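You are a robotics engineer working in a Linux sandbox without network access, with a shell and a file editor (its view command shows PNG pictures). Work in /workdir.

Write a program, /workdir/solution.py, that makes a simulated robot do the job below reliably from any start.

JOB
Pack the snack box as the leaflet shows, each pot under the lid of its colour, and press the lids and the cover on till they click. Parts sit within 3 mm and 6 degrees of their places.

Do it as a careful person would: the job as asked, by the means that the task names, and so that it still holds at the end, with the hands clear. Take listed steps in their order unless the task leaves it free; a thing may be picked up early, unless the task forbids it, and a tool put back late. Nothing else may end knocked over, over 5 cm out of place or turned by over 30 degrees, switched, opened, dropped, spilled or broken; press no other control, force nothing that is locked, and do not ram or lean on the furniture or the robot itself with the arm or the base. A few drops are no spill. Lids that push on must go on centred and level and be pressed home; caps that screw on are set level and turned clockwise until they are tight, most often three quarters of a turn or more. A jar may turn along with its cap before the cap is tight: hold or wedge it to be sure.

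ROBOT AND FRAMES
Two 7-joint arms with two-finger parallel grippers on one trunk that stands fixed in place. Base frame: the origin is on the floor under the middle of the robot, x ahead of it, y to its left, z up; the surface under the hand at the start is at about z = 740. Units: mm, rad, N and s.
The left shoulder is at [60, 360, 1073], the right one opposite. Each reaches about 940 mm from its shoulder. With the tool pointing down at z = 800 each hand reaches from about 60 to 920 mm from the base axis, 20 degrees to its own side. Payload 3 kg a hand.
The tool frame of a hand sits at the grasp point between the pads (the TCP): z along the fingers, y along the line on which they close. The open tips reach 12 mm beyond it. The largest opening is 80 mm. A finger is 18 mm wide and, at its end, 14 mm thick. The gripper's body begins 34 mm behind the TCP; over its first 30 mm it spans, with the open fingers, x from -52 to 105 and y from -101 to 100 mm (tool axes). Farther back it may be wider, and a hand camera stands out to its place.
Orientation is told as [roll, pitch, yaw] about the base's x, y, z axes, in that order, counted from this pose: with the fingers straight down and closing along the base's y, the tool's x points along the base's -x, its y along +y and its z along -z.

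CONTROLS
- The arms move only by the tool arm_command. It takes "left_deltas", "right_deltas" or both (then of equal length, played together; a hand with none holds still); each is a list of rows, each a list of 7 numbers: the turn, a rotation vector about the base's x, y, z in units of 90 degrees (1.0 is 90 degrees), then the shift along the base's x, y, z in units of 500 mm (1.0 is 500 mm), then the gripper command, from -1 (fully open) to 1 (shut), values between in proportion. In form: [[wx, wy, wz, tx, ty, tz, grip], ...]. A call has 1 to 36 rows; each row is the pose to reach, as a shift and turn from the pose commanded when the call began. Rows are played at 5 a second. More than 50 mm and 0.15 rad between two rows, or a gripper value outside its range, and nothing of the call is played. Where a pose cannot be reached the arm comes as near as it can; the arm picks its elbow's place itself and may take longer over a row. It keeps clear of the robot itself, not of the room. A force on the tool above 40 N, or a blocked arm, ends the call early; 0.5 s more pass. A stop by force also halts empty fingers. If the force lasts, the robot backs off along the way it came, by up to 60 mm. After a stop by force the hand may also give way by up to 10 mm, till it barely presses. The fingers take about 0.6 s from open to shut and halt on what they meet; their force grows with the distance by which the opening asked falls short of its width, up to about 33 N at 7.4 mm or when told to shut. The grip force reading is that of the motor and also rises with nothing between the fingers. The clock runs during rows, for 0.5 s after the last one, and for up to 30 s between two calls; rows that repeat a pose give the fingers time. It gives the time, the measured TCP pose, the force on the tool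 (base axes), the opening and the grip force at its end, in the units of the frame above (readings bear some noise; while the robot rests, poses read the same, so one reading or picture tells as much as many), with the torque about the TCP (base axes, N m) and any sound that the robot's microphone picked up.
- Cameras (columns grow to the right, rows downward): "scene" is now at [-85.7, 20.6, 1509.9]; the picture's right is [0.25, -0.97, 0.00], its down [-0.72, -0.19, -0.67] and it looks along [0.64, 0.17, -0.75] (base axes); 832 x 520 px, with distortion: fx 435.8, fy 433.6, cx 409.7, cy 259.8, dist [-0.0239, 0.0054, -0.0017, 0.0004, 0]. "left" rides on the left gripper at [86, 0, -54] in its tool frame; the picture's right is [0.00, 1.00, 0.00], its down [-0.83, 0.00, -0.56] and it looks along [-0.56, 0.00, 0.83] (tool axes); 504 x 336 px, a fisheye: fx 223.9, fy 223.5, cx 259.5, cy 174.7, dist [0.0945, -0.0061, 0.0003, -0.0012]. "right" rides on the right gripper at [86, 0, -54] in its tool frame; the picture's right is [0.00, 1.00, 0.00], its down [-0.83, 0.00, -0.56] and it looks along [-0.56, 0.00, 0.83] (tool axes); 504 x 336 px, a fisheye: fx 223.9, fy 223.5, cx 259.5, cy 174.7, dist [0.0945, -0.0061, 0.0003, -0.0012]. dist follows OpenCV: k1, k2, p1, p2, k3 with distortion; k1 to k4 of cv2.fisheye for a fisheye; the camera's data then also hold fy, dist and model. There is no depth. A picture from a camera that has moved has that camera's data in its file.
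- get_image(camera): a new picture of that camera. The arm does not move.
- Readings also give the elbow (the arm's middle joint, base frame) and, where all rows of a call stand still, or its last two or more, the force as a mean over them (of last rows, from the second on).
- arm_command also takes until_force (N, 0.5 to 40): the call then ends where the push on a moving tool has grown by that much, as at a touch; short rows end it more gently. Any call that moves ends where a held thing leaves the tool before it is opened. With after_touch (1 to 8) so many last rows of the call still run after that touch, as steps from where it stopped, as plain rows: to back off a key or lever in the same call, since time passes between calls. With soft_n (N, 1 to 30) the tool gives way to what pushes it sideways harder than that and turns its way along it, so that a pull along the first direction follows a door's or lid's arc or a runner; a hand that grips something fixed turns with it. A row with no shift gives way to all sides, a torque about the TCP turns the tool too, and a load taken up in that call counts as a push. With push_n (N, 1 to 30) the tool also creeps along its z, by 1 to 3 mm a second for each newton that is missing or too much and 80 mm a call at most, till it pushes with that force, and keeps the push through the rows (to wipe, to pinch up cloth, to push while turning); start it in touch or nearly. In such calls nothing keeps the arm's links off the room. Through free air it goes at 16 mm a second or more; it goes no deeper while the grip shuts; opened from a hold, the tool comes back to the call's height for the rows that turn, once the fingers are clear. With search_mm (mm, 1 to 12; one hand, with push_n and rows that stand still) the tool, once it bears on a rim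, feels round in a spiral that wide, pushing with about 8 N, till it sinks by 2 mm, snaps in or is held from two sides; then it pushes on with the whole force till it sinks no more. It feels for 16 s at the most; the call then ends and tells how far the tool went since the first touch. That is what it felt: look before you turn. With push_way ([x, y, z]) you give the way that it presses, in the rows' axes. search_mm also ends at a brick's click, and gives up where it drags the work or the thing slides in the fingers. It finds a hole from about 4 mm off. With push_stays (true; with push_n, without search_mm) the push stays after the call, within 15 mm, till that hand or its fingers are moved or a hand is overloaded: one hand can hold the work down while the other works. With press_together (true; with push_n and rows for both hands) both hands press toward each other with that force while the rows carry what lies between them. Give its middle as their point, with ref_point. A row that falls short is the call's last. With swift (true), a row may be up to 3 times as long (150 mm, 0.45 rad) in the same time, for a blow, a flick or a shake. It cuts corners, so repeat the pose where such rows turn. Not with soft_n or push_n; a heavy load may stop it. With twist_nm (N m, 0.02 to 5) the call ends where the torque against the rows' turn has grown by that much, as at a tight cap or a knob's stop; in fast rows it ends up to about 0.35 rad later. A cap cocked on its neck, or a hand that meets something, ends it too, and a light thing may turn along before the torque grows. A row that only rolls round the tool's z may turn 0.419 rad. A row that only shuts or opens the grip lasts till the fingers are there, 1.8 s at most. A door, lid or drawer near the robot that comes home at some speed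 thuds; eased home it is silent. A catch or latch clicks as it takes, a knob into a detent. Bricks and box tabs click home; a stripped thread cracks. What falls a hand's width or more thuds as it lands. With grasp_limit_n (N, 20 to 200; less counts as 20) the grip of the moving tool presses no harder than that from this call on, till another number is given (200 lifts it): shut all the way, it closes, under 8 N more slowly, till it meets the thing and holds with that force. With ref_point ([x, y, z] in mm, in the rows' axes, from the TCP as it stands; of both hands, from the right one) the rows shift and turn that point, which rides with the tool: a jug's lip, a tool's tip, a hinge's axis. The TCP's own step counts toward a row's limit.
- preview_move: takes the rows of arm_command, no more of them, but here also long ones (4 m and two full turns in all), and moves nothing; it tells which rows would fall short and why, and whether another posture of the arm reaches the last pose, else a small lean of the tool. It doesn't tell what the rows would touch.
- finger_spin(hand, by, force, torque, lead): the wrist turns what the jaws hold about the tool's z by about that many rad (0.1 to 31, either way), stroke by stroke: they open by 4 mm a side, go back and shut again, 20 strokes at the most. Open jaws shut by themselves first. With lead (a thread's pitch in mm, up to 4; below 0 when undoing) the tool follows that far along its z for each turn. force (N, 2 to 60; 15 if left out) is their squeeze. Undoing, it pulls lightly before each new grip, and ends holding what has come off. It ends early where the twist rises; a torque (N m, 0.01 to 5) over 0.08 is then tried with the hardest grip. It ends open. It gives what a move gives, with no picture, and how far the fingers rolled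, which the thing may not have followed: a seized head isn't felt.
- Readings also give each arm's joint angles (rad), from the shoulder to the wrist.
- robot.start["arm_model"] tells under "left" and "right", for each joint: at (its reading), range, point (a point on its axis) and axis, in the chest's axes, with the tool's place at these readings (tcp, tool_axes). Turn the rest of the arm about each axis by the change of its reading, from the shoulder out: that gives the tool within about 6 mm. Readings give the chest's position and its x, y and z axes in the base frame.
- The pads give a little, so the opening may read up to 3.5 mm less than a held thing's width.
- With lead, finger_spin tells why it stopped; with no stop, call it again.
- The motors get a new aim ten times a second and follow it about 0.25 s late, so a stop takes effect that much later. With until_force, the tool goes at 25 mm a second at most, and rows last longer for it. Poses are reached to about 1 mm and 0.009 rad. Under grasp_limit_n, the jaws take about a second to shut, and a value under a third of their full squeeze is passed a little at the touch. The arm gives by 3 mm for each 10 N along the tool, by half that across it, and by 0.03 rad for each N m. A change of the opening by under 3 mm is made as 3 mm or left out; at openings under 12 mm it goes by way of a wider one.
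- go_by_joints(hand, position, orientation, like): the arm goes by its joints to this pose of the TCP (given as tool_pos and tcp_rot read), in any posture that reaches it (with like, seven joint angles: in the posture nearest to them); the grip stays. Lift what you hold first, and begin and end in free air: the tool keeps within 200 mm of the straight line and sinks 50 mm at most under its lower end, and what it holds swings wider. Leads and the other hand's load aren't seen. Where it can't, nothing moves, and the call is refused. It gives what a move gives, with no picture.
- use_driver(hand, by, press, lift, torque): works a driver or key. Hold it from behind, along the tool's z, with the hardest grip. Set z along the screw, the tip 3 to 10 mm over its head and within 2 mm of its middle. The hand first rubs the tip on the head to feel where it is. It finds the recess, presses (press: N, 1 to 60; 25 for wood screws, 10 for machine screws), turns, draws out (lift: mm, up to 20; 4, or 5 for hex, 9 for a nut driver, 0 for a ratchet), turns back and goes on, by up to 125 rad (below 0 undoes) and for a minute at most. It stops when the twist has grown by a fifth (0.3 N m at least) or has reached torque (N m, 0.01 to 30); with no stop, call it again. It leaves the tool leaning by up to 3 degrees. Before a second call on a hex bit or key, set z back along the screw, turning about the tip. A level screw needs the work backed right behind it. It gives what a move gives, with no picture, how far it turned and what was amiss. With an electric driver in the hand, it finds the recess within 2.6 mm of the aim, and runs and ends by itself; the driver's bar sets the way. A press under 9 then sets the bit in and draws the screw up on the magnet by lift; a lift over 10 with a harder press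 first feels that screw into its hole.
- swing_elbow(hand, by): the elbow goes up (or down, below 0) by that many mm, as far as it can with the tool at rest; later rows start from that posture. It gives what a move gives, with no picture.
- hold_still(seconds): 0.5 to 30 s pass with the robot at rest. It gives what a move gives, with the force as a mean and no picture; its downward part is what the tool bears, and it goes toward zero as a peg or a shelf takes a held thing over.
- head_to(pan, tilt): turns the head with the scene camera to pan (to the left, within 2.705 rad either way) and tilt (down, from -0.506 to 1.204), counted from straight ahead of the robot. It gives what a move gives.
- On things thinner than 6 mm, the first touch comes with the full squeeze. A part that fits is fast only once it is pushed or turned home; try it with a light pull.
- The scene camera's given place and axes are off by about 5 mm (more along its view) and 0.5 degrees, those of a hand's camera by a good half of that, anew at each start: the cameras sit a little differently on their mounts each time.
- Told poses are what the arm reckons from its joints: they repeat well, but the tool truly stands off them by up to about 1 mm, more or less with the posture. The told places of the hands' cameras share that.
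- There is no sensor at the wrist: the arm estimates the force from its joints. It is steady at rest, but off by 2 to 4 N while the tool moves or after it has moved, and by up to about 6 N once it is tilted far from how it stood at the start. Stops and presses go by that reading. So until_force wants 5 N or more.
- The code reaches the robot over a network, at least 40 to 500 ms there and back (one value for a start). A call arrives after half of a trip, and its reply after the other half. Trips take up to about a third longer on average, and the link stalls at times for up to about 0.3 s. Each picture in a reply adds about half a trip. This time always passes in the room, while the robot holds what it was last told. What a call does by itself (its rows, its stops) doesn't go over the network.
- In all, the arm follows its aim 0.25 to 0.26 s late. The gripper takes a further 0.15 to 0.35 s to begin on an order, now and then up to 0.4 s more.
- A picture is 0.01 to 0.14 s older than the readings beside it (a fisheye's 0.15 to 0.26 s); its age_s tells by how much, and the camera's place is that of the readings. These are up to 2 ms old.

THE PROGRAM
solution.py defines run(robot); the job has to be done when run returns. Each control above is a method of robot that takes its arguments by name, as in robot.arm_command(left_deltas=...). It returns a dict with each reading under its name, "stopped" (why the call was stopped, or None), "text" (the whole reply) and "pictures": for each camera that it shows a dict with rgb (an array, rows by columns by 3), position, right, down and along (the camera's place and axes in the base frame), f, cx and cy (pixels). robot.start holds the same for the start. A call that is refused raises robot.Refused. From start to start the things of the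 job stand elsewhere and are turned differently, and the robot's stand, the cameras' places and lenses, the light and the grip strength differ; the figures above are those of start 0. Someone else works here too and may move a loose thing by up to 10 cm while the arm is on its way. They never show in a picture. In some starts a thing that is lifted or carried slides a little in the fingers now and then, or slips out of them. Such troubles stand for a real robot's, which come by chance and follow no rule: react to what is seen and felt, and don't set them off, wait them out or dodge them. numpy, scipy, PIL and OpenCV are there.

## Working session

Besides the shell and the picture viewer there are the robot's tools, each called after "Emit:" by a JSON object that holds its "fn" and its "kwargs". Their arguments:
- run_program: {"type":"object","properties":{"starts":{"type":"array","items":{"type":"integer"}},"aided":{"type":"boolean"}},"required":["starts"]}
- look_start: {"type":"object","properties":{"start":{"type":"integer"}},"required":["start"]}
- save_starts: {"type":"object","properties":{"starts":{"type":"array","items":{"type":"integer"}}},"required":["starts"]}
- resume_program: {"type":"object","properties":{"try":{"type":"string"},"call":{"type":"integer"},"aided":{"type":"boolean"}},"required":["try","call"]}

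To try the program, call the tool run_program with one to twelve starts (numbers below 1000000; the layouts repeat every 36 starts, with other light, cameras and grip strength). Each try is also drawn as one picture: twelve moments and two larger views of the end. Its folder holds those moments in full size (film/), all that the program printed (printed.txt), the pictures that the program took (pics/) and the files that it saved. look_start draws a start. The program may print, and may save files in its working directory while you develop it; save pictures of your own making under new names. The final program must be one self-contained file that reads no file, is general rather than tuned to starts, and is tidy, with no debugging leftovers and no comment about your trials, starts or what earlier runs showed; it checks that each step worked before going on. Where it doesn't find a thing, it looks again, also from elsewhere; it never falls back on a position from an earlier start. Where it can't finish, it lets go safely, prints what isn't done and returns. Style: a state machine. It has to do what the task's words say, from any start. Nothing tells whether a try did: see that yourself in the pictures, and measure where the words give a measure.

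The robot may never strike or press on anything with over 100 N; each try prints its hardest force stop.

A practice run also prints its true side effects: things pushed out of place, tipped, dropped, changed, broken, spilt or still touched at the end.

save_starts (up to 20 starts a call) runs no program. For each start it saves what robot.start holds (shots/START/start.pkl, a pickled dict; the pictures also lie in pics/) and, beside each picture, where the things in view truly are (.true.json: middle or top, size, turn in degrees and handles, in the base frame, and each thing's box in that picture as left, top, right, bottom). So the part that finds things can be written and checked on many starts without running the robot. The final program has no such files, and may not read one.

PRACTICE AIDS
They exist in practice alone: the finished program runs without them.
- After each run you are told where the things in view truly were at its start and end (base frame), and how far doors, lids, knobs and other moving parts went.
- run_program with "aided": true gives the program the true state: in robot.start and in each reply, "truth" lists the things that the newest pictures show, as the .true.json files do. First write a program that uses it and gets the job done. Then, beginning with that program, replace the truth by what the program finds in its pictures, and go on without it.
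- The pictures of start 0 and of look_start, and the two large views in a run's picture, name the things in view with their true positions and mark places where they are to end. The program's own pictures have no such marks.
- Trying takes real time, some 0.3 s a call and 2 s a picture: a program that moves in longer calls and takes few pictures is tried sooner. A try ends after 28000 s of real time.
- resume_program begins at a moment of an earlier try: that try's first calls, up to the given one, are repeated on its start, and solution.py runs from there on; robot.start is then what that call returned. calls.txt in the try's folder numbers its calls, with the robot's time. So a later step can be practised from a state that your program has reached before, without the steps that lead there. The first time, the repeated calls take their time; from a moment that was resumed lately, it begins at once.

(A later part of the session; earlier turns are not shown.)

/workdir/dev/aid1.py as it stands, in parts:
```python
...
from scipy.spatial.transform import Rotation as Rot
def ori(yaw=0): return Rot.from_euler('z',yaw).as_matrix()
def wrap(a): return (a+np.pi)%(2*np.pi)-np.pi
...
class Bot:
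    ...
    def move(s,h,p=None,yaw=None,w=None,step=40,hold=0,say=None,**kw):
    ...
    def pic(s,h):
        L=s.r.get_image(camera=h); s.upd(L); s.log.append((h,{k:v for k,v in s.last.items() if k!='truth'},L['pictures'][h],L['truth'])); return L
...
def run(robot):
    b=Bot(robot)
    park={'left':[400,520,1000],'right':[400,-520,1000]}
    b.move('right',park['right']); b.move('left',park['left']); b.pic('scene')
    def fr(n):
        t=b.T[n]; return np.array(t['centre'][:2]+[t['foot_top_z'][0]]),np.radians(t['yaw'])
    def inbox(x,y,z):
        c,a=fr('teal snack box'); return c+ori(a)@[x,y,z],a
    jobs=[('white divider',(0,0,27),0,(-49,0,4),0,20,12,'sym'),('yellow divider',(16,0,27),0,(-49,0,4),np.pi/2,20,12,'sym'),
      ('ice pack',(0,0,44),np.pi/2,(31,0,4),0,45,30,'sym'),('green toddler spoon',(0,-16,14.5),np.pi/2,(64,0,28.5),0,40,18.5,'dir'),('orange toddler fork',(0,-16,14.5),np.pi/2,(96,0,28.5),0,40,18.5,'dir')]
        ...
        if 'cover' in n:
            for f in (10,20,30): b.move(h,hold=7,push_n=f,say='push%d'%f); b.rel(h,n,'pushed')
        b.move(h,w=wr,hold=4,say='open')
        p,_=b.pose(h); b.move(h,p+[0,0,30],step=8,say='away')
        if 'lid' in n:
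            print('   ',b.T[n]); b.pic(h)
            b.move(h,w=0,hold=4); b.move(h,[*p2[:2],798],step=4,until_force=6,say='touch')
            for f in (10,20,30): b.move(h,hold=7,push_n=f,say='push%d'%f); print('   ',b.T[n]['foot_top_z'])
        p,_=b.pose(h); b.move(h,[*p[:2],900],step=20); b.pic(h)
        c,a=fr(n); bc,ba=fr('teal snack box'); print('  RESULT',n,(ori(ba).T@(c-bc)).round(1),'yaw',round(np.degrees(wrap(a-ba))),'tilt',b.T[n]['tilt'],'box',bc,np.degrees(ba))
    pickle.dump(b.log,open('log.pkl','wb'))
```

```bash
cd /workdir && sed -e "s/stop stopped in row \([0-9]*\).*{'stopped in row[^}]*\"/STOP row \1 {/" -e 's/stop None {}//' runs/007_start11/printed.txt | cut -c1-190 | head -190
```

```text
white divider right
   grip right t 14.0 None -> [689.4, 49.1, 770.3] F [1.3, 0.0, 0.9] w 3.5 35.9 
    gripped white divider rel [ -0.1   0.4 -11.3] yaw -180 tilt 0
    up20 white divider rel [ -0.3  -0.4 -10.9] yaw -180 tilt 0
   lift right t 17.2 [690.  49. 851.] -> [690.2, 48.3, 851.2] F [2.0, -0.5, -0.6] w 3.5 36.1 
    up80 white divider rel [ -0.2   0.2 -11.2] yaw -180 tilt 1
   carry right t 21.2 [532.1 -49.5 851. ] -> [531.5, -48.6, 850.5] F [1.5, -1.3, -0.2] w 3.5 35.8 
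    carried white divider rel [ -0.1  -0.6 -11.5] yaw 180 tilt 0
    above white divider rel [  0.3  -0.6 -10.8] yaw 180 tilt 0
   insert right t 25.6 [532.1 -49.5 769. ] -> [532.7, -48.9, 770.3] F [1.1, -1.8, 2.5] w 3.5 35.5 
    in white divider rel [  0.3   0.1 -11.3] yaw 180 tilt 0
   open right t 27.7 None -> [532.4, -49.2, 769.2] F [1.8, -1.1, 0.0] w 11.6 0.0 
   away right t 29.1 [532.4 -49.2 799.2] -> [531.7, -49.7, 799.1] F [1.7, -0.5, 0.0] w 11.6 0.2 
  RESULT white divider [-48.6  -0.3   4. ] yaw 0 tilt 0 box [494. -20. 740.] 143.0
yellow divider right
   grip right t 40.5 None -> [733.5, 31.8, 770.4] F [1.2, -0.6, 0.1] w 3.2 35.8 
    gripped yellow divider rel [ 16.2  -0.2 -11.4] yaw -180 tilt 0
    up20 yellow divider rel [ 16.8  -0.3 -11.8] yaw -180 tilt 0
   lift right t 43.7 [733.7  32.  851. ] -> [733.6, 31.5, 850.5] F [1.6, -0.9, -0.8] w 3.2 36.3 
    up80 yellow divider rel [ 16.5  -0.2 -11.5] yaw -180 tilt 0
   carry right t 46.3 [523.5 -62.3 851. ] -> [524.3, -61.2, 851.2] F [1.3, -1.3, 0.0] w 3.2 36.1 
    carried yellow divider rel [ 16.9  -0.5 -11.3] yaw -180 tilt 0
    above yellow divider rel [ 16.8  -0.9 -11.1] yaw -180 tilt 0
   insert right t 49.7 [523.5 -62.3 769. ] -> [524.0, -61.5, 800.4] F [1.0, -1.7, 0.6] w 3.2 35.7 STOP row 4 {}
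    in yellow divider rel [ 16.8   0.2 -11.4] yaw -180 tilt 0
   open right t 52.6 None -> [523.2, -63.6, 800.2] F [1.3, -1.8, 0.0] w 12.2 0.1 
   away right t 54.0 [523.2 -63.6 830.2] -> [522.9, -63.1, 830.6] F [1.2, -0.7, 0.2] w 12.2 0.0 
  RESULT yellow divider [-49.2   0.5   4. ] yaw 90 tilt 0 box [494. -20. 740.] 143.0
ice pack left
   grip left t 67.8 None -> [684.7, 169.4, 784.6] F [0.7, 0.1, -0.1] w 22.0 36.2 
    gripped ice pack rel [ -0.7  -0.4 -21.6] yaw 90 tilt 0
    up20 ice pack rel [ -0.7  -0.3 -21.6] yaw 90 tilt 0
   lift left t 70.8 [684. 169. 864.] -> [684.0, 169.4, 864.3] F [-0.7, 0.6, -2.2] w 22.0 35.5 
    up80 ice pack rel [ -1.   -0.4 -21.3] yaw 90 tilt 0
   carry left t 72.8 [469.2  -1.3 864. ] -> [469.0, -1.0, 864.2] F [0.3, 0.8, -2.3] w 22.0 36.4 
    carried ice pack rel [ -1.4   0.2 -21.2] yaw 90 tilt 0
    above ice pack rel [ -1.2  -0.1 -21.5] yaw 90 tilt 1
   insert left t 77.2 [469.2  -1.3 786. ] -> [469.7, -1.8, 788.5] F [0.4, 0.7, -0.6] w 22.0 35.9 STOP row 9 {}
    in ice pack rel [ -0.6   0.3 -21.5] yaw 90 tilt 0
   open left t 79.4 None -> [468.9, -1.7, 788.6] F [0.6, 0.5, -0.7] w 29.9 0.2 
   away left t 80.8 [468.9  -1.7 818.6] -> [468.6, -1.2, 818.1] F [-0.5, -0.6, -1.4] w 29.9 0.1 
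  RESULT ice pack [31.6  1.3  4. ] yaw 0 tilt 0 box [494. -20. 740.] 143.0
green toddler spoon left
   grip left t 92.0 None -> [641.9, 334.8, 755.0] F [-0.2, 0.4, 1.0] w 13.0 35.9 
    gripped green toddler spoon rel [-16.2   0.3  -9. ] yaw 90 tilt 0
    up20 green toddler spoon rel [-15.8   0.1  -8.8] yaw 90 tilt 0
   lift left t 95.0 [642.1 335.  834.5] -> [641.7, 334.8, 835.4] F [-0.5, 0.1, -1.4] w 13.0 36.3 
    up80 green toddler spoon rel [-16.3   0.3  -9.3] yaw 90 tilt 1
   carry left t 99.2 [452.5  31.3 834.5] -> [453.4, 31.6, 833.8] F [-0.5, -0.1, 1.2] w 13.0 36.2 
    carried green toddler spoon rel [-15.7  -0.2  -8.8] yaw 90 tilt 0
    above green toddler spoon rel [-15.1   0.   -8.9] yaw 90 tilt 0
   insert left t 102.6 [452.5  31.3 781. ] -> [452.7, 30.9, 782.9] F [-0.8, 0.8, 4.2] w 13.0 35.9 
    in green toddler spoon rel [-16.1   0.1  -8.9] yaw 90 tilt 0
   open left t 105.4 None -> [452.6, 31.1, 783.1] F [-0.9, 1.0, 0.3] w 18.0 0.0 
   away left t 106.8 [452.6  31.1 813.1] -> [452.5, 30.9, 811.9] F [-0.4, -0.7, -0.8] w 18.0 0.1 
  RESULT green toddler spoon [64.2 -0.5 28. ] yaw 0 tilt 0 box [495. -21. 740.] 143.0
orange toddler fork left
   grip left t 117.0 None -> [796.4, 316.7, 754.5] F [0.5, -0.1, 0.7] w 13.0 35.7 
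    gripped orange toddler fork rel [16.2 -0.3 -8.5] yaw -90 tilt 0
    up20 orange toddler fork rel [16.1  0.1 -9. ] yaw -90 tilt 1
   lift left t 120.0 [796.7 316.7 834.5] -> [796.0, 316.8, 833.7] F [0.9, 0.6, -1.2] w 13.0 36.2 
    up80 orange toddler fork rel [15.8  0.1 -8.7] yaw -90 tilt 0
   carry left t 125.0 [428.   49.6 834.5] -> [429.0, 49.9, 835.0] F [-0.4, 0.1, -0.2] w 13.0 36.2 
    carried orange toddler fork rel [16.3 -0.2 -9.1] yaw -90 tilt 0
    above orange toddler fork rel [15.6  0.1 -9. ] yaw -90 tilt 0
   insert left t 128.7 [428.   49.6 781. ] -> [427.9, 49.2, 782.6] F [0.9, 0.1, 0.2] w 13.0 35.4 STOP row 5 {}
    in orange toddler fork rel [16.5 -0.  -8.6] yaw -90 tilt 0
   open left t 130.8 None -> [427.9, 49.2, 782.6] F [1.1, 0.3, 0.8] w 18.0 0.1 
   away left t 132.2 [427.9  49.2 812.6] -> [428.5, 49.8, 812.5] F [0.5, -0.3, -1.1] w 18.0 0.1 
  RESULT orange toddler fork [95.   0.2 28. ] yaw 0 tilt 0 box [495. -21. 740.] 143.0
red snack pot right
   grip right t 145.8 None -> [514.0, -455.8, 787.4] F [1.6, -1.5, 0.2] w 52.8 36.1 
    gripped red snack pot rel [  1.1  -0.2 -25.4] yaw -25 tilt 0
    up20 red snack pot rel [  0.3   0.1 -25.6] yaw -25 tilt 0
   lift right t 149.7 [ 515. -456.  867.] -> [514.8, -456.1, 867.2] F [1.3, -1.4, -1.7] w 52.8 36.3 
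    up80 red snack pot rel [  1.1   0.2 -25.2] yaw -25 tilt 0
   carry right t 152.3 [541.8 -95.1 867. ] -> [542.5, -94.3, 866.9] F [1.3, -1.3, -0.7] w 52.8 35.6 
    carried red snack pot rel [  0.4  -0.8 -24.9] yaw -25 tilt 0
    above red snack pot rel [  0.3  -0.6 -25.5] yaw -25 tilt 0
   insert right t 156.8 [541.8 -95.1 789. ] -> [542.2, -94.7, 791.3] F [0.8, -0.4, 0.3] w 52.8 35.9 STOP row 9 {}
    in red snack pot rel [  0.8  -0.5 -25.3] yaw -25 tilt 0
   open right t 158.8 None -> [542.2, -94.7, 791.3] F [0.9, -0.5, 0.1] w 58.6 0.1 
   away right t 160.2 [542.2 -94.7 821.3] -> [541.5, -95.1, 820.9] F [0.5, -0.6, 0.3] w 58.6 0.1 
  RESULT red snack pot [-82.9  30.2   4. ] yaw -160 tilt 0 box [495. -21. 740.] 143.0
green snack pot right
   grip right t 168.5 None -> [598.7, -200.9, 787.1] F [0.7, -1.0, -0.5] w 52.8 35.7 
    gripped green snack pot rel [  0.3  -0.  -25.1] yaw 72 tilt 0
    up20 green snack pot rel [ -0.1   0.1 -24.8] yaw 72 tilt 0
   lift right t 171.5 [ 599. -201.  867.] -> [598.9, -200.9, 866.7] F [1.9, -1.0, -2.2] w 52.8 35.5 
    up80 green snack pot rel [  0.1  -0.2 -24.7] yaw 72 tilt 0
   carry right t 174.9 [489.1 -55.4 867. ] -> [489.8, -55.8, 867.3] F [0.7, -1.3, -0.7] w 52.8 35.8 
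    carried green snack pot rel [ -0.3  -0.1 -25.3] yaw 72 tilt 0
    above green snack pot rel [ -0.    0.4 -25.1] yaw 72 tilt 0
   insert right t 179.5 [489.1 -55.4 789. ] -> [489.3, -55.4, 791.1] F [1.3, -1.1, -0.8] w 52.5 35.4 STOP row 10 {}
    in green snack pot rel [ -0.6   0.4 -25.1] yaw 72 tilt 0
   open right t 181.7 None -> [489.3, -55.4, 791.1] F [1.4, -1.1, -0.7] w 58.6 0.1 
   away right t 183.1 [489.3 -55.4 821.1] -> [489.7, -55.6, 820.4] F [0.6, -0.6, -0.3] w 58.6 0.1 
  RESULT green snack pot [-16.3  31.6   4. ] yaw 34 tilt 0 box [495. -21. 740.] 143.0
yellow snack pot right
   grip right t 193.5 None -> [768.1, -233.7, 787.4] F [1.0, -0.2, -0.2] w 0.0 27.8 
    gripped yellow snack pot rel [-12.8 -71.2 -25.7] yaw 114 tilt 0
    up20 yellow snack pot rel [-12.9 -71.  -45.2] yaw 114 tilt 0
   lift right t 196.4 [ 768. -234.  867.] -> [767.5, -234.1, 867.2] F [0.6, -1.8, -0.5] w 0.0 28.2 
    up80 yellow snack pot rel [ -12.7  -71.4 -104.9] yaw 114 tilt 0
   carry right t 199.7 [579.1 -45.6 867. ] -> [579.6, -46.1, 866.6] F [2.3, -1.4, -0.8] w 0.0 27.9 
    carried yellow snack pot rel [-281.  -137.1 -104.7] yaw 16 tilt 0
    above yellow snack pot rel [-280.9 -138.7  -63. ] yaw 16 tilt 0
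LOST
purple snack pot right
   grip right t 210.8 None -> [458.4, -316.2, 787.1] F [0.8, -0.2, -0.7] w 52.2 35.4 
    gripped purple snack pot rel [ -0.4   0.2 -25.1] yaw 145 tilt 0
    up20 purple snack pot rel [ -0.1  -0.  -25. ] yaw 145 tilt 0
   lift right t 213.8 [ 458. -316.  867.] -> [457.8, -316.2, 867.6] F [2.2, -1.4, -0.9] w 52.2 35.9 
    up80 purple snack pot rel [  0.1   0.1 -25.6] yaw 145 tilt 0
   carry right t 216.8 [526.4  -5.9 867. ] -> [526.8, -6.6, 867.5] F [1.7, -1.6, -0.4] w 52.2 36.0 
    carried purple snack pot rel [  0.2  -0.4 -25.5] yaw 145 tilt 0
    above purple snack pot rel [ -0.2   0.1 -25.9] yaw 145 tilt 0
   insert right t 222.0 [526.4  -5.9 789. ] -> [526.0, -6.1, 791.4] F [1.5, -1.5, -0.7] w 52.2 36.2 STOP row 9 {}
    in purple snack pot rel [  0.    0.1 -25.4] yaw 145 tilt 0
   open right t 224.2 None -> [526.0, -6.1, 791.4] F [1.5, -1.4, -0.6] w 59.2 0.0 
   away right t 225.6 [526.   -6.1 821.4] -> [526.3, -6.3, 821.0] F [1.3, -1.1, -1.7] w 59.2 0.0 
  RESULT purple snack pot [-15.7 -30.6   4. ] yaw 3 tilt 0 box [495. -21. 740.] 143.0
red pot lid right
   grip right t 235.6 None -> [659.5, -432.7, 753.8] F [1.8, -0.9, -0.9] w 54.2 35.6 
    gripped red pot lid rel [-0.5 -0.3 -8.8] yaw -31 tilt 0
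    up20 red pot lid rel [-0.8  0.2 -8.3] yaw -31 tilt 0
   lift right t 238.6 [ 659. -433.  834.] -> [658.5, -433.3, 834.0] F [2.1, -0.4, -0.4] w 54.2 35.7 
    up80 red pot lid rel [-0.5  0.3 -9. ] yaw -31 tilt 0
   carry right t 241.0 [543. -95. 834.] -> [543.2, -95.2, 833.2] F [2.2, -2.0, -1.1] w 54.2 35.7 
    carried red pot lid rel [-0.3 -0.7 -8.2] yaw -30 tilt 0
    above red pot lid rel [-0.2 -0.4 -8.5] yaw -30 tilt 0
   insert right t 244.4 [543. -95. 793.] -> [543.2, -94.3, 795.8] F [1.4, -1.3, 1.1] w 54.2 36.2 STOP row 5 {}
    in red pot lid rel [-0.3 -0.7 -7.8] yaw -30 tilt 0
   open right t 246.3 None -> [543.2, -94.3, 795.8] F [1.4, -1.3, 0.1] w 61.2 0.0 
   away right t 247.8 [543.2 -94.3 825.8] -> [542.9, -94.8, 826.0] F [1.3, -0.6, -1.3] w 61.2 0.1 
    {'name': 'red pot lid', 'centre': [543.0, -95.0, 788.0], 'size': [56.0, 56.0, 10.0], 'yaw': -22.0, 'tilt': 0, 'foot_top_z': [782.0, 793.0]}
   touch right t 252.2 [543. -95. 798.] -> [543.3, -94.5, 805.4] F [1.1, -0.5, -1.2] w 0.0 25.7 STOP row 7 {}
   push10 right t 254.4 None -> [543.8, -94.4, 804.9] F [-0.4, -0.6, 9.5] w 0.0 24.9 
    [782.0, 792.0]
   push20 right t 256.6 None -> [544.5, -94.1, 803.6] F [-2.9, -1.8, 20.0] w 0.0 25.3 stop None {'heard': 'snap'}
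    [781.0, 791.0]
   push30 right t 258.8 None -> [545.7, -93.4, 803.4] F [-3.6, -3.2, 28.3] w 0.0 24.7 
    [781.0, 791.0]
  RESULT red pot lid [-83.9  28.2  41. ] yaw -165 tilt 0 box [496. -21. 740.] 143.0
green pot lid right
   grip right t 267.5 None -> [694.2, -81.0, 753.8] F [0.9, -1.4, -0.9] w 54.2 35.7 
    gripped green pot lid rel [-0.2 -0.  -8.8] yaw -51 tilt 0
    up20 green pot lid rel [ 0.8 -0.7 -8.6] yaw -51 tilt 0
   lift right t 270.7 [695. -81. 834.] -> [694.7, -81.5, 834.7] F [0.4, 0.0, -0.8] w 54.2 35.9 
    up80 green pot lid rel [ 0.3 -0.5 -8.7] yaw -51 tilt 0
   carry right t 274.1 [490. -55. 834.] -> [490.1, -55.2, 833.7] F [1.3, -1.0, -0.9] w 54.2 36.0 
    carried green pot lid rel [ 0.2  0.  -8.7] yaw -51 tilt 0
    above green pot lid rel [ 0.5 -0.2 -8.6] yaw -50 tilt 1
   insert right t 277.5 [490. -55. 793.] -> [490.3, -54.9, 796.1] F [1.8, -0.3, 0.4] w 54.2 35.6 STOP row 5 {}
    in green pot lid rel [-0.   0.3 -8.1] yaw -51 tilt 0
   open right t 279.5 None -> [490.3, -55.0, 796.1] F [2.2, -0.2, -0.6] w 61.2 0.1 
   away right t 280.9 [490.3 -55.  826.1] -> [489.9, -55.4, 825.6] F [0.7, -1.2, -0.9] w 61.2 0.1 
    {'name': 'green pot lid', 'centre': [490.0, -55.0, 788.0], 'size': [56.0, 56.0, 10.0], 'yaw': 54.0, 'tilt': 0, 'foot_top_z': [782.0, 793.0]}
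   touch right t 285.5 [490. -55. 798.] -> [490.5, -54.9, 805.0] F [1.5, -0.1, 0.2] w 0.0 27.9 STOP row 7 {}
   push10 right t 287.7 None -> [491.3, -54.3, 804.8] F [-0.7, -2.0, 11.0] w 0.0 28.2 
    [782.0, 793.0]
   push20 right t 289.9 None -> [491.6, -54.1, 803.6] F [-2.0, -1.7, 20.0] w 0.0 28.1 stop None {'heard': 'snap'}
    [781.0, 792.0]
   push30 right t 292.1 None -> [492.5, -53.2, 803.2] F [-2.2, -3.2, 29.1] w 0.0 27.7 
    [781.0, 791.0]
  RESULT green pot lid [-16.1  28.   41. ] yaw -89 tilt 0 box [496. -21. 740.] 143.0
skip yellow pot lid
purple pot lid right
   grip right t 302.7 None -> [622.1, -329.9, 753.8] F [2.4, -0.7, -0.9] w 53.9 36.2 
    gripped purple pot lid rel [-0.1 -0.1 -8.8] yaw 80 tilt 0
    up20 purple pot lid rel [ 0.7  0.  -8.2] yaw 81 tilt 0
   lift right t 305.6 [ 622. -330.  834.] -> [622.0, -329.9, 834.3] F [2.4, -0.1, -0.8] w 53.9 35.3 
    up80 purple pot lid rel [ 0.  -0.1 -8.3] yaw 80 tilt 0
   carry right t 308.1 [527.  -6. 834.] -> [526.9, -5.8, 833.4] F [1.7, -2.1, 0.1] w 53.9 36.4 
    carried purple pot lid rel [ 0.1 -0.2 -8.4] yaw 81 tilt 0
    above purple pot lid rel [ 0.3  0.1 -8.1] yaw 81 tilt 0
   insert right t 311.6 [527.  -6. 793.] -> [527.3, -6.0, 796.1] F [0.8, -0.3, 0.4] w 53.9 35.7 STOP row 5 {}
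    in purple pot lid rel [ 0.7 -0.  -8.1] yaw 81 tilt 0
   open right t 313.8 None -> [527.3, -6.1, 796.1] F [0.7, -0.2, -1.2] w 60.9 0.0 
   away right t 315.2 [527.3  -6.1 826.1] -> [527.2, -6.3, 826.0] F [1.5, -0.4, -1.2] w 60.9 0.2 
    {'name': 'purple pot lid', 'centre': [527.0, -6.0, 788.0], 'size': [56.0, 56.0, 10.0], 'yaw': 81.0, 'tilt': 0, 'foot_top_z': [782.0, 793.0]}
   touch right t 320.1 [527.  -6. 798.] -> [527.7, -5.3, 805.3] F [0.5, -0.3, -0.3] w 0.0 27.9 STOP row 8 {}
   push10 right t 322.3 None -> [528.1, -5.1, 805.0] F [-0.1, -0.5, 9.2] w 0.0 27.9 
    [782.0, 793.0]
   push20 right t 324.5 None -> [528.4, -4.9, 803.7] F [-2.6, -2.4, 20.6] w 0.0 28.2 stop None {'heard': 'snap'}
    [781.0, 792.0]
   push30 right t 326.7 None -> [529.4, -4.1, 803.6] F [-2.9, -2.4, 28.3] w 0.0 28.0 
    [781.0, 791.0]
  RESULT purple pot lid [-16.5 -31.2  41. ] yaw -62 tilt 0 box [496. -20. 740.] 143.0
snack box cover left
```

View /workdir/runs/007_start11/film.png

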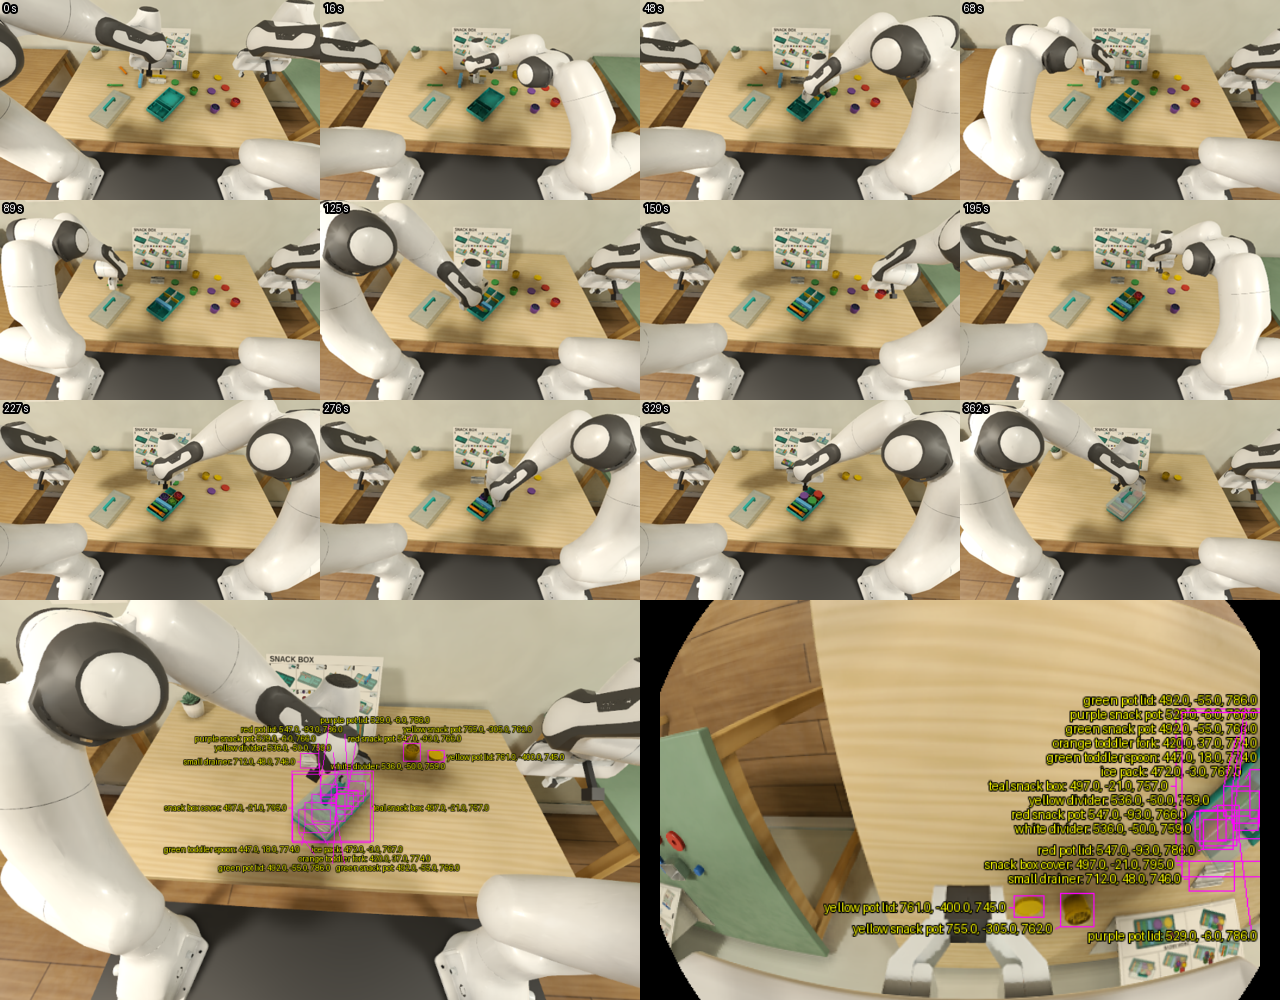

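```bash
cd /workdir && python3 - <<'E'
s=open('dev/aid1.py').read()
s=s.replace("def ori(","import builtins\nLOG=open('log.txt','w')\ndef print(*a): builtins.print(*a,file=LOG,flush=True)\ndef ori(",1)
s=s.replace("b.move(h,[*p[:2],900],step=20); b.pic(h)","b.move(h,[*p[:2],900],step=20,say='up'); b.pic(h)")
s=s.replace("    pickle.dump(b.log","    builtins.print('real',time.time()-T0)\n    pickle.dump(b.log").replace("    b=Bot(robot)","    T0=time.time(); b=Bot(robot)")
open('solution.py','w').write(s); open('dev/aid1.py','w').write(s)
E
```

```text
(no output)
```

Emit:
{"fn": "run_program", "kwargs": {"starts": [15,16,2,6,10,8], "aided": true}}

```text
start 15: the program ran to its end; ended at 372 s after 271 calls; force stops 0; side effects: none; picture: runs/008_start15/film.png
truly, at the start (base frame, mm): teal snack box middle [477.0, 80.0, 757.0], turned 6.0 degrees; white divider middle [692.0, 226.0, 759.0], turned -112.0 degrees; yellow divider middle [733.0, 210.0, 759.0], turned -112.0 degrees; ice pack middle [717.0, 325.0, 763.0], turned -97.0 degrees; green toddler spoon middle [808.0, 472.0, 746.0], turned 128.0 degrees; orange toddler fork middle [671.0, 439.0, 746.0], turned -143.0 degrees; red snack pot middle [696.0, -264.0, 762.0], turned 150.0 degrees; green snack pot middle [473.0, -66.0, 762.0], turned 97.0 degrees; yellow snack pot middle [678.0, -35.0, 762.0], turned 78.0 degrees; purple snack pot middle [388.0, -197.0, 762.0], turned -16.0 degrees; red pot lid middle [682.0, 65.0, 745.0], turned -119.0 degrees; green pot lid middle [541.0, -216.0, 745.0], turned 60.0 degrees; yellow pot lid middle [760.0, -373.0, 745.0], turned -1.0 degrees; purple pot lid middle [711.0, -168.0, 745.0], turned -123.0 degrees; snack box cover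 middle [503.0, 426.0, 776.0], turned 70.0 degrees; small drainer middle [713.0, 218.0, 746.0], turned -112.0 degrees
truly, at the end (base frame, mm): teal snack box middle [478.0, 81.0, 757.0], turned 6.0 degrees; white divider middle [430.0, 76.0, 759.0], turned -174.0 degrees; yellow divider middle [430.0, 76.0, 759.0], turned 96.0 degrees; ice pack middle [510.0, 84.0, 767.0], turned -174.0 degrees; green toddler spoon middle [543.0, 88.0, 774.0], turned 6.0 degrees; orange toddler fork middle [671.0, 439.0, 746.0], turned -143.0 degrees; red snack pot middle [395.0, 101.0, 766.0], turned -159.0 degrees; green snack pot middle [460.0, 112.0, 766.0], turned 64.0 degrees; yellow snack pot middle [402.0, 44.0, 766.0], turned 39.0 degrees; purple snack pot middle [467.0, 51.0, 766.0], turned 26.0 degrees; red pot lid middle [395.0, 101.0, 786.0], turned -68.0 degrees; green pot lid middle [460.0, 112.0, 786.0], turned 26.0 degrees; yellow pot lid middle [402.0, 44.0, 786.0], turned -42.0 degrees; purple pot lid middle [467.0, 51.0, 786.0], turned -79.0 degrees; snack box cover middle [478.0, 81.0, 795.0], turned 6.0 degrees; small drainer middle [713.0, 218.0, 746.0], turned -112.0 degrees
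real 333.1118817329407

start 16: the program ran to its end; ended at 416 s after 279 calls; force stops 0; side effects: none; picture: runs/008_start16/film.png
truly, at the start (base frame, mm): teal snack box middle [446.0, 47.0, 757.0], turned -42.0 degrees; white divider middle [708.0, 141.0, 759.0], turned -64.0 degrees; yellow divider middle [748.0, 160.0, 759.0], turned -64.0 degrees; ice pack middle [674.0, 331.0, 763.0], turned 66.0 degrees; green toddler spoon middle [677.0, 513.0, 746.0], turned 6.0 degrees; orange toddler fork middle [795.0, 446.0, 746.0], turned 179.0 degrees; red snack pot middle [669.0, -11.0, 762.0], turned 137.0 degrees; green snack pot middle [350.0, -150.0, 762.0], turned -1.0 degrees; yellow snack pot middle [413.0, -254.0, 762.0], turned -53.0 degrees; purple snack pot middle [751.0, -221.0, 762.0], turned -86.0 degrees; red pot lid middle [727.0, -336.0, 745.0], turned 113.0 degrees; green pot lid middle [554.0, -211.0, 745.0], turned -29.0 degrees; yellow pot lid middle [723.0, -129.0, 745.0], turned 151.0 degrees; purple pot lid middle [605.0, -310.0, 745.0], turned -163.0 degrees; snack box cover middle [522.0, 403.0, 776.0], turned -92.0 degrees; small drainer middle [728.0, 150.0, 746.0], turned -64.0 degrees
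truly, at the end (base frame, mm): teal snack box middle [450.0, 46.0, 757.0], turned -42.0 degrees; white divider middle [414.0, 79.0, 759.0], turned -42.0 degrees; yellow divider middle [414.0, 79.0, 759.0], turned 48.0 degrees; ice pack middle [473.0, 25.0, 767.0], turned 138.0 degrees; green toddler spoon middle [497.0, 2.0, 774.0], turned -42.0 degrees; orange toddler fork middle [731.0, 377.0, 746.0], turned 174.0 degrees; red snack pot middle [412.0, 124.0, 766.0], turned 140.0 degrees; green snack pot middle [462.0, 80.0, 766.0], turned 100.0 degrees; yellow snack pot middle [372.0, 80.0, 766.0], turned 41.0 degrees; purple snack pot middle [418.0, 36.0, 766.0], turned -90.0 degrees; red pot lid middle [412.0, 124.0, 786.0], turned 116.0 degrees; green pot lid middle [462.0, 80.0, 786.0], turned 71.0 degrees; yellow pot lid middle [372.0, 80.0, 786.0], turned -116.0 degrees; purple pot lid middle [418.0, 36.0, 786.0], turned -168.0 degrees; snack box cover middle [450.0, 46.0, 795.0], turned 138.0 degrees; small drainer middle [726.0, 149.0, 746.0], turned -64.0 degrees
real 375.04141497612

start 2: the program ran to its end; ended at 419 s after 256 calls; force stops 0; side effects: none; picture: runs/008_start2/film.png
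truly, at the start (base frame, mm): teal snack box middle [489.0, 33.0, 757.0], turned -154.0 degrees; white divider middle [680.0, 67.0, 759.0], turned -103.0 degrees; yellow divider middle [723.0, 57.0, 759.0], turned -103.0 degrees; ice pack middle [782.0, 398.0, 763.0], turned -171.0 degrees; green toddler spoon middle [772.0, 176.0, 746.0], turned 64.0 degrees; orange toddler fork middle [713.0, 436.0, 746.0], turned 4.0 degrees; red snack pot middle [474.0, -235.0, 762.0], turned 170.0 degrees; green snack pot middle [643.0, -384.0, 762.0], turned -165.0 degrees; yellow snack pot middle [843.0, -284.0, 762.0], turned 42.0 degrees; purple snack pot middle [558.0, -238.0, 762.0], turned 5.0 degrees; red pot lid middle [641.0, -267.0, 745.0], turned -153.0 degrees; green pot lid middle [756.0, -64.0, 745.0], turned -140.0 degrees; yellow pot lid middle [726.0, -160.0, 745.0], turned -154.0 degrees; purple pot lid middle [490.0, -327.0, 745.0], turned -45.0 degrees; snack box cover middle [534.0, 300.0, 776.0], turned -135.0 degrees; small drainer middle [701.0, 62.0, 746.0], turned -103.0 degrees
truly, at the end (base frame, mm): teal snack box middle [495.0, 35.0, 757.0], turned -154.0 degrees; white divider middle [539.0, 56.0, 759.0], turned -154.0 degrees; yellow divider middle [539.0, 56.0, 759.0], turned 116.0 degrees; ice pack middle [467.0, 21.0, 767.0], turned -154.0 degrees; green toddler spoon middle [437.0, 6.0, 774.0], turned -154.0 degrees; orange toddler fork middle [408.0, -8.0, 774.0], turned -154.0 degrees; red snack pot middle [583.0, 45.0, 766.0], turned -121.0 degrees; green snack pot middle [595.0, -183.0, 762.0], turned -127.0 degrees; yellow snack pot middle [556.0, 99.0, 766.0], turned 22.0 degrees; purple snack pot middle [497.0, 71.0, 766.0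], turned 139.0 degrees; red pot lid middle [583.0, 45.0, 786.0], turned -86.0 degrees; green pot lid middle [756.0, -64.0, 745.0], turned -140.0 degrees; yellow pot lid middle [556.0, 99.0, 786.0], turned -174.0 degrees; purple pot lid middle [497.0, 71.0, 786.0], turned 19.0 degrees; snack box cover middle [495.0, 35.0, 795.0], turned -154.0 degrees; small drainer middle [701.0, 62.0, 746.0], turned -103.0 degrees
real 359.8362445831299

start 6: the program ran to its end; ended at 418 s after 284 calls; force stops 0; side effects: none; picture: runs/008_start6/film.png
truly, at the start (base frame, mm): teal snack box middle [488.0, 22.0, 757.0], turned -98.0 degrees; white divider middle [654.0, 3.0, 759.0], turned -85.0 degrees; yellow divider middle [697.0, 7.0, 759.0], turned -85.0 degrees; ice pack middle [727.0, 232.0, 763.0], turned 100.0 degrees; green toddler spoon middle [667.0, 330.0, 746.0], turned -23.0 degrees; orange toddler fork middle [657.0, 109.0, 746.0], turned 95.0 degrees; red snack pot middle [535.0, -181.0, 762.0], turned -155.0 degrees; green snack pot middle [356.0, -253.0, 762.0], turned 1.0 degrees; yellow snack pot middle [571.0, -322.0, 762.0], turned -166.0 degrees; purple snack pot middle [661.0, -168.0, 762.0], turned -31.0 degrees; red pot lid middle [680.0, -355.0, 745.0], turned 103.0 degrees; green pot lid middle [789.0, -100.0, 745.0], turned 147.0 degrees; yellow pot lid middle [824.0, -298.0, 745.0], turned -40.0 degrees; purple pot lid middle [437.0, -273.0, 745.0], turned -94.0 degrees; snack box cover middle [480.0, 326.0, 776.0], turned -43.0 degrees; small drainer middle [676.0, 5.0, 746.0], turned -85.0 degrees
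truly, at the end (base frame, mm): teal snack box middle [490.0, 24.0, 757.0], turned -98.0 degrees; white divider middle [497.0, 73.0, 759.0], turned -98.0 degrees; yellow divider middle [497.0, 73.0, 759.0], turned -8.0 degrees; ice pack middle [486.0, -6.0, 767.0], turned 82.0 degrees; green toddler spoon middle [481.0, -38.0, 774.0], turned -98.0 degrees; orange toddler fork middle [476.0, -71.0, 774.0], turned -98.0 degrees; red snack pot middle [534.0, 102.0, 766.0], turned 152.0 degrees; green snack pot middle [524.0, 38.0, 766.0], turned 45.0 degrees; yellow snack pot middle [471.0, 111.0, 766.0], turned -129.0 degrees; purple snack pot middle [462.0, 45.0, 766.0], turned -92.0 degrees; red pot lid middle [534.0, 102.0, 786.0], turned 50.0 degrees; green pot lid middle [524.0, 38.0, 786.0], turned -170.0 degrees; yellow pot lid middle [471.0, 111.0, 786.0], turned -3.0 degrees; purple pot lid middle [462.0, 45.0, 786.0], turned -154.0 degrees; snack box cover middle [490.0, 24.0, 795.0], turned -98.0 degrees; small drainer middle [675.0, 5.0, 746.0], turned -85.0 degrees
real 375.70144391059875

start 10: the program ran to its end; ended at 482 s after 263 calls; force stops 0; side effects: none; picture: runs/008_start10/film.png
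truly, at the start (base frame, mm): teal snack box middle [595.0, 150.0, 757.0], turned -90.0 degrees; white divider middle [743.0, 91.0, 759.0], turned -81.0 degrees; yellow divider middle [786.0, 97.0, 759.0], turned -81.0 degrees; ice pack middle [720.0, 574.0, 763.0], turned -137.0 degrees; green toddler spoon middle [790.0, 255.0, 746.0], turned 3.0 degrees; orange toddler fork middle [807.0, 479.0, 746.0], turned 82.0 degrees; red snack pot middle [453.0, 187.0, 762.0], turned 164.0 degrees; green snack pot middle [565.0, -44.0, 762.0], turned 3.0 degrees; yellow snack pot middle [407.0, -99.0, 762.0], turned 165.0 degrees; purple snack pot middle [681.0, -28.0, 762.0], turned -66.0 degrees; red pot lid middle [526.0, -310.0, 745.0], turned 118.0 degrees; green pot lid middle [651.0, -197.0, 745.0], turned -56.0 degrees; yellow pot lid middle [796.0, -102.0, 745.0], turned -91.0 degrees; purple pot lid middle [760.0, -227.0, 745.0], turned -131.0 degrees; snack box cover middle [599.0, 399.0, 776.0], turned -7.0 degrees; small drainer middle [764.0, 94.0, 746.0], turned -81.0 degrees
truly, at the end (base frame, mm): teal snack box middle [597.0, 153.0, 757.0], turned -90.0 degrees; white divider middle [597.0, 202.0, 759.0], turned -90.0 degrees; yellow divider middle [597.0, 202.0, 759.0], turned 0.0 degrees; ice pack middle [597.0, 122.0, 767.0], turned -90.0 degrees; green toddler spoon middle [597.0, 89.0, 774.0], turned -90.0 degrees; orange toddler fork middle [597.0, 57.0, 774.0], turned -90.0 degrees; red snack pot middle [628.0, 235.0, 766.0], turned 119.0 degrees; green snack pot middle [629.0, 172.0, 766.0], turned 55.0 degrees; yellow snack pot middle [567.0, 238.0, 766.0], turned -151.0 degrees; purple snack pot middle [566.0, 171.0, 766.0], turned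 -117.0 degrees; red pot lid middle [526.0, -310.0, 745.0], turned 118.0 degrees; green pot lid middle [629.0, 172.0, 786.0], turned -4.0 degrees; yellow pot lid middle [567.0, 238.0, 786.0], turned -46.0 degrees; purple pot lid middle [566.0, 171.0, 786.0], turned 177.0 degrees; snack box cover middle [597.0, 153.0, 795.0], turned -90.0 degrees; small drainer middle [764.0, 94.0, 746.0], turned -81.0 degrees
real 407.1577341556549

start 8: the program ran to its end; ended at 313 s after 221 calls; force stops 0; side effects: none; picture: runs/008_start8/film.png
truly, at the start (base frame, mm): teal snack box middle [500.0, 28.0, 757.0], turned -4.0 degrees; white divider middle [725.0, 76.0, 759.0], turned -86.0 degrees; yellow divider middle [769.0, 79.0, 759.0], turned -86.0 degrees; ice pack middle [697.0, 214.0, 763.0], turned -20.0 degrees; green toddler spoon middle [924.0, 348.0, 746.0], turned -119.0 degrees; orange toddler fork middle [704.0, 458.0, 746.0], turned -35.0 degrees; red snack pot middle [601.0, 187.0, 762.0], turned -88.0 degrees; green snack pot middle [723.0, -246.0, 762.0], turned 69.0 degrees; yellow snack pot middle [512.0, -123.0, 762.0], turned 78.0 degrees; purple snack pot middle [708.0, -97.0, 762.0], turned 144.0 degrees; red pot lid middle [619.0, -305.0, 745.0], turned 171.0 degrees; green pot lid middle [802.0, -42.0, 745.0], turned -16.0 degrees; yellow pot lid middle [534.0, -247.0, 745.0], turned -34.0 degrees; purple pot lid middle [930.0, -339.0, 745.0], turned 65.0 degrees; snack box cover middle [490.0, 333.0, 776.0], turned 174.0 degrees; small drainer middle [747.0, 77.0, 746.0], turned -86.0 degrees
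truly, at the end (base frame, mm): teal snack box middle [502.0, 28.0, 757.0], turned -4.0 degrees; white divider middle [453.0, 32.0, 759.0], turned -4.0 degrees; yellow divider middle [453.0, 32.0, 759.0], turned -94.0 degrees; ice pack middle [533.0, 27.0, 767.0], turned 176.0 degrees; green toddler spoon middle [924.0, 348.0, 746.0], turned -119.0 degrees; orange toddler fork middle [598.0, 21.0, 774.0], turned -4.0 degrees; red snack pot middle [424.0, 66.0, 766.0], turned -48.0 degrees; green snack pot middle [487.0, 60.0, 766.0], turned 27.0 degrees; yellow snack pot middle [418.0, 5.0, 766.0], turned 30.0 degrees; purple snack pot middle [484.0, 0.0, 766.0], turned 178.0 degrees; red pot lid middle [424.0, 66.0, 786.0], turned -149.0 degrees; green pot lid middle [802.0, -42.0, 745.0], turned -16.0 degrees; yellow pot lid middle [418.0, 5.0, 786.0], turned -83.0 degrees; purple pot lid middle [930.0, -339.0, 745.0], turned 65.0 degrees; snack box cover middle [502.0, 28.0, 795.0], turned 176.0 degrees; small drainer middle [748.0, 78.0, 746.0], turned -86.0 degrees
real 275.879075050354
```

```bash
cd /workdir && for s in 15 16 2 6 10 8; do echo "== $s"; grep -E "skip|LOST|MOVED" runs/008_start$s/log.txt; grep -E "heard" runs/008_start$s/log.txt | awk '{printf "%s:%s ", $1, $NF} END {print ""}'; done; cat > dev/slips.py <<'E'
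import sys,re,glob
for f in sys.argv[1:]:
    base=None
    for l in open(f):
        m=re.match(r'\s+(gripped|up20|up80|carried|above|in) (.*) rel \[(.*)\] yaw (\S+) tilt (\S+)',l)
        if not m: continue
        r=[float(x) for x in m.group(3).split()]
        if m.group(1)=='gripped': base=r; last=r; first=True
        if max(abs(a-b) for a,b in zip(r,last))>1.8 or int(m.group(5))>1: print(f.split('/')[1],m.group(2),m.group(1),'base',base,'now',r,'yaw',m.group(4),'tilt',m.group(5))
        last=r
E
python3 dev/slips.py runs/008_*/log.txt
```

```text
== 15
skip orange toddler fork
push20:'snap'} push10:'snap'} push20:'snap'} push20:'snap'} push20:'snap'} 
== 16
LOST
push20:'snap'} push20:'snap'} push10:'snap'} push20:'snap'} push20:'snap'} 
== 2
LOST
skip green pot lid
push30:'snap'} push20:'snap'} push20:'snap'} push20:'snap'} 
== 6
push20:'snap'} push30:'snap'} push20:'snap'} push20:'snap'} push20:'snap'} 
== 10
skip red pot lid
push20:'snap'} push20:'snap'} push20:'snap'} push20:'snap'} 
== 8
skip green toddler spoon
skip green pot lid
skip purple pot lid
push20:'snap'} push20:'snap'} push20:'snap'} 
008_start10 green pot lid in base [0.8, 0.8, -8.9] now [1.2, 1.4, -8.4] yaw -57 tilt 2
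008_start10 yellow pot lid in base [0.0, 2.0, -8.7] now [0.4, 1.0, -8.9] yaw -90 tilt 3
008_start15 yellow pot lid in base [-0.8, 0.4, -10.0] now [-1.5, 0.8, -9.6] yaw -1 tilt 7
008_start16 ice pack carried base [1.0, -1.5, -20.5] now [0.1, 1.3, -20.4] yaw 90 tilt 1
008_start16 orange toddler fork up20 base [87.2, -61.8, -7.7] now [86.5, -62.9, -28.6] yaw -95 tilt 0
008_start16 orange toddler fork up80 base [87.2, -61.8, -7.7] now [86.0, -62.3, -87.9] yaw -95 tilt 0
008_start16 orange toddler fork carried base [87.2, -61.8, -7.7] now [451.2, 105.1, -90.1] yaw 126 tilt 0
008_start16 orange toddler fork above base [87.2, -61.8, -7.7] now [452.7, 110.2, -52.0] yaw 126 tilt 0
008_start2 green snack pot carried base [0.1, 0.2, -24.7] now [3.7, 27.1, -104.9] yaw -115 tilt 180
008_start2 green snack pot above base [0.1, 0.2, -24.7] now [114.8, -175.9, -62.6] yaw -115 tilt 180
008_start2 red pot lid in base [0.6, 0.4, -8.5] now [0.0, -0.3, -8.3] yaw -153 tilt 2
```

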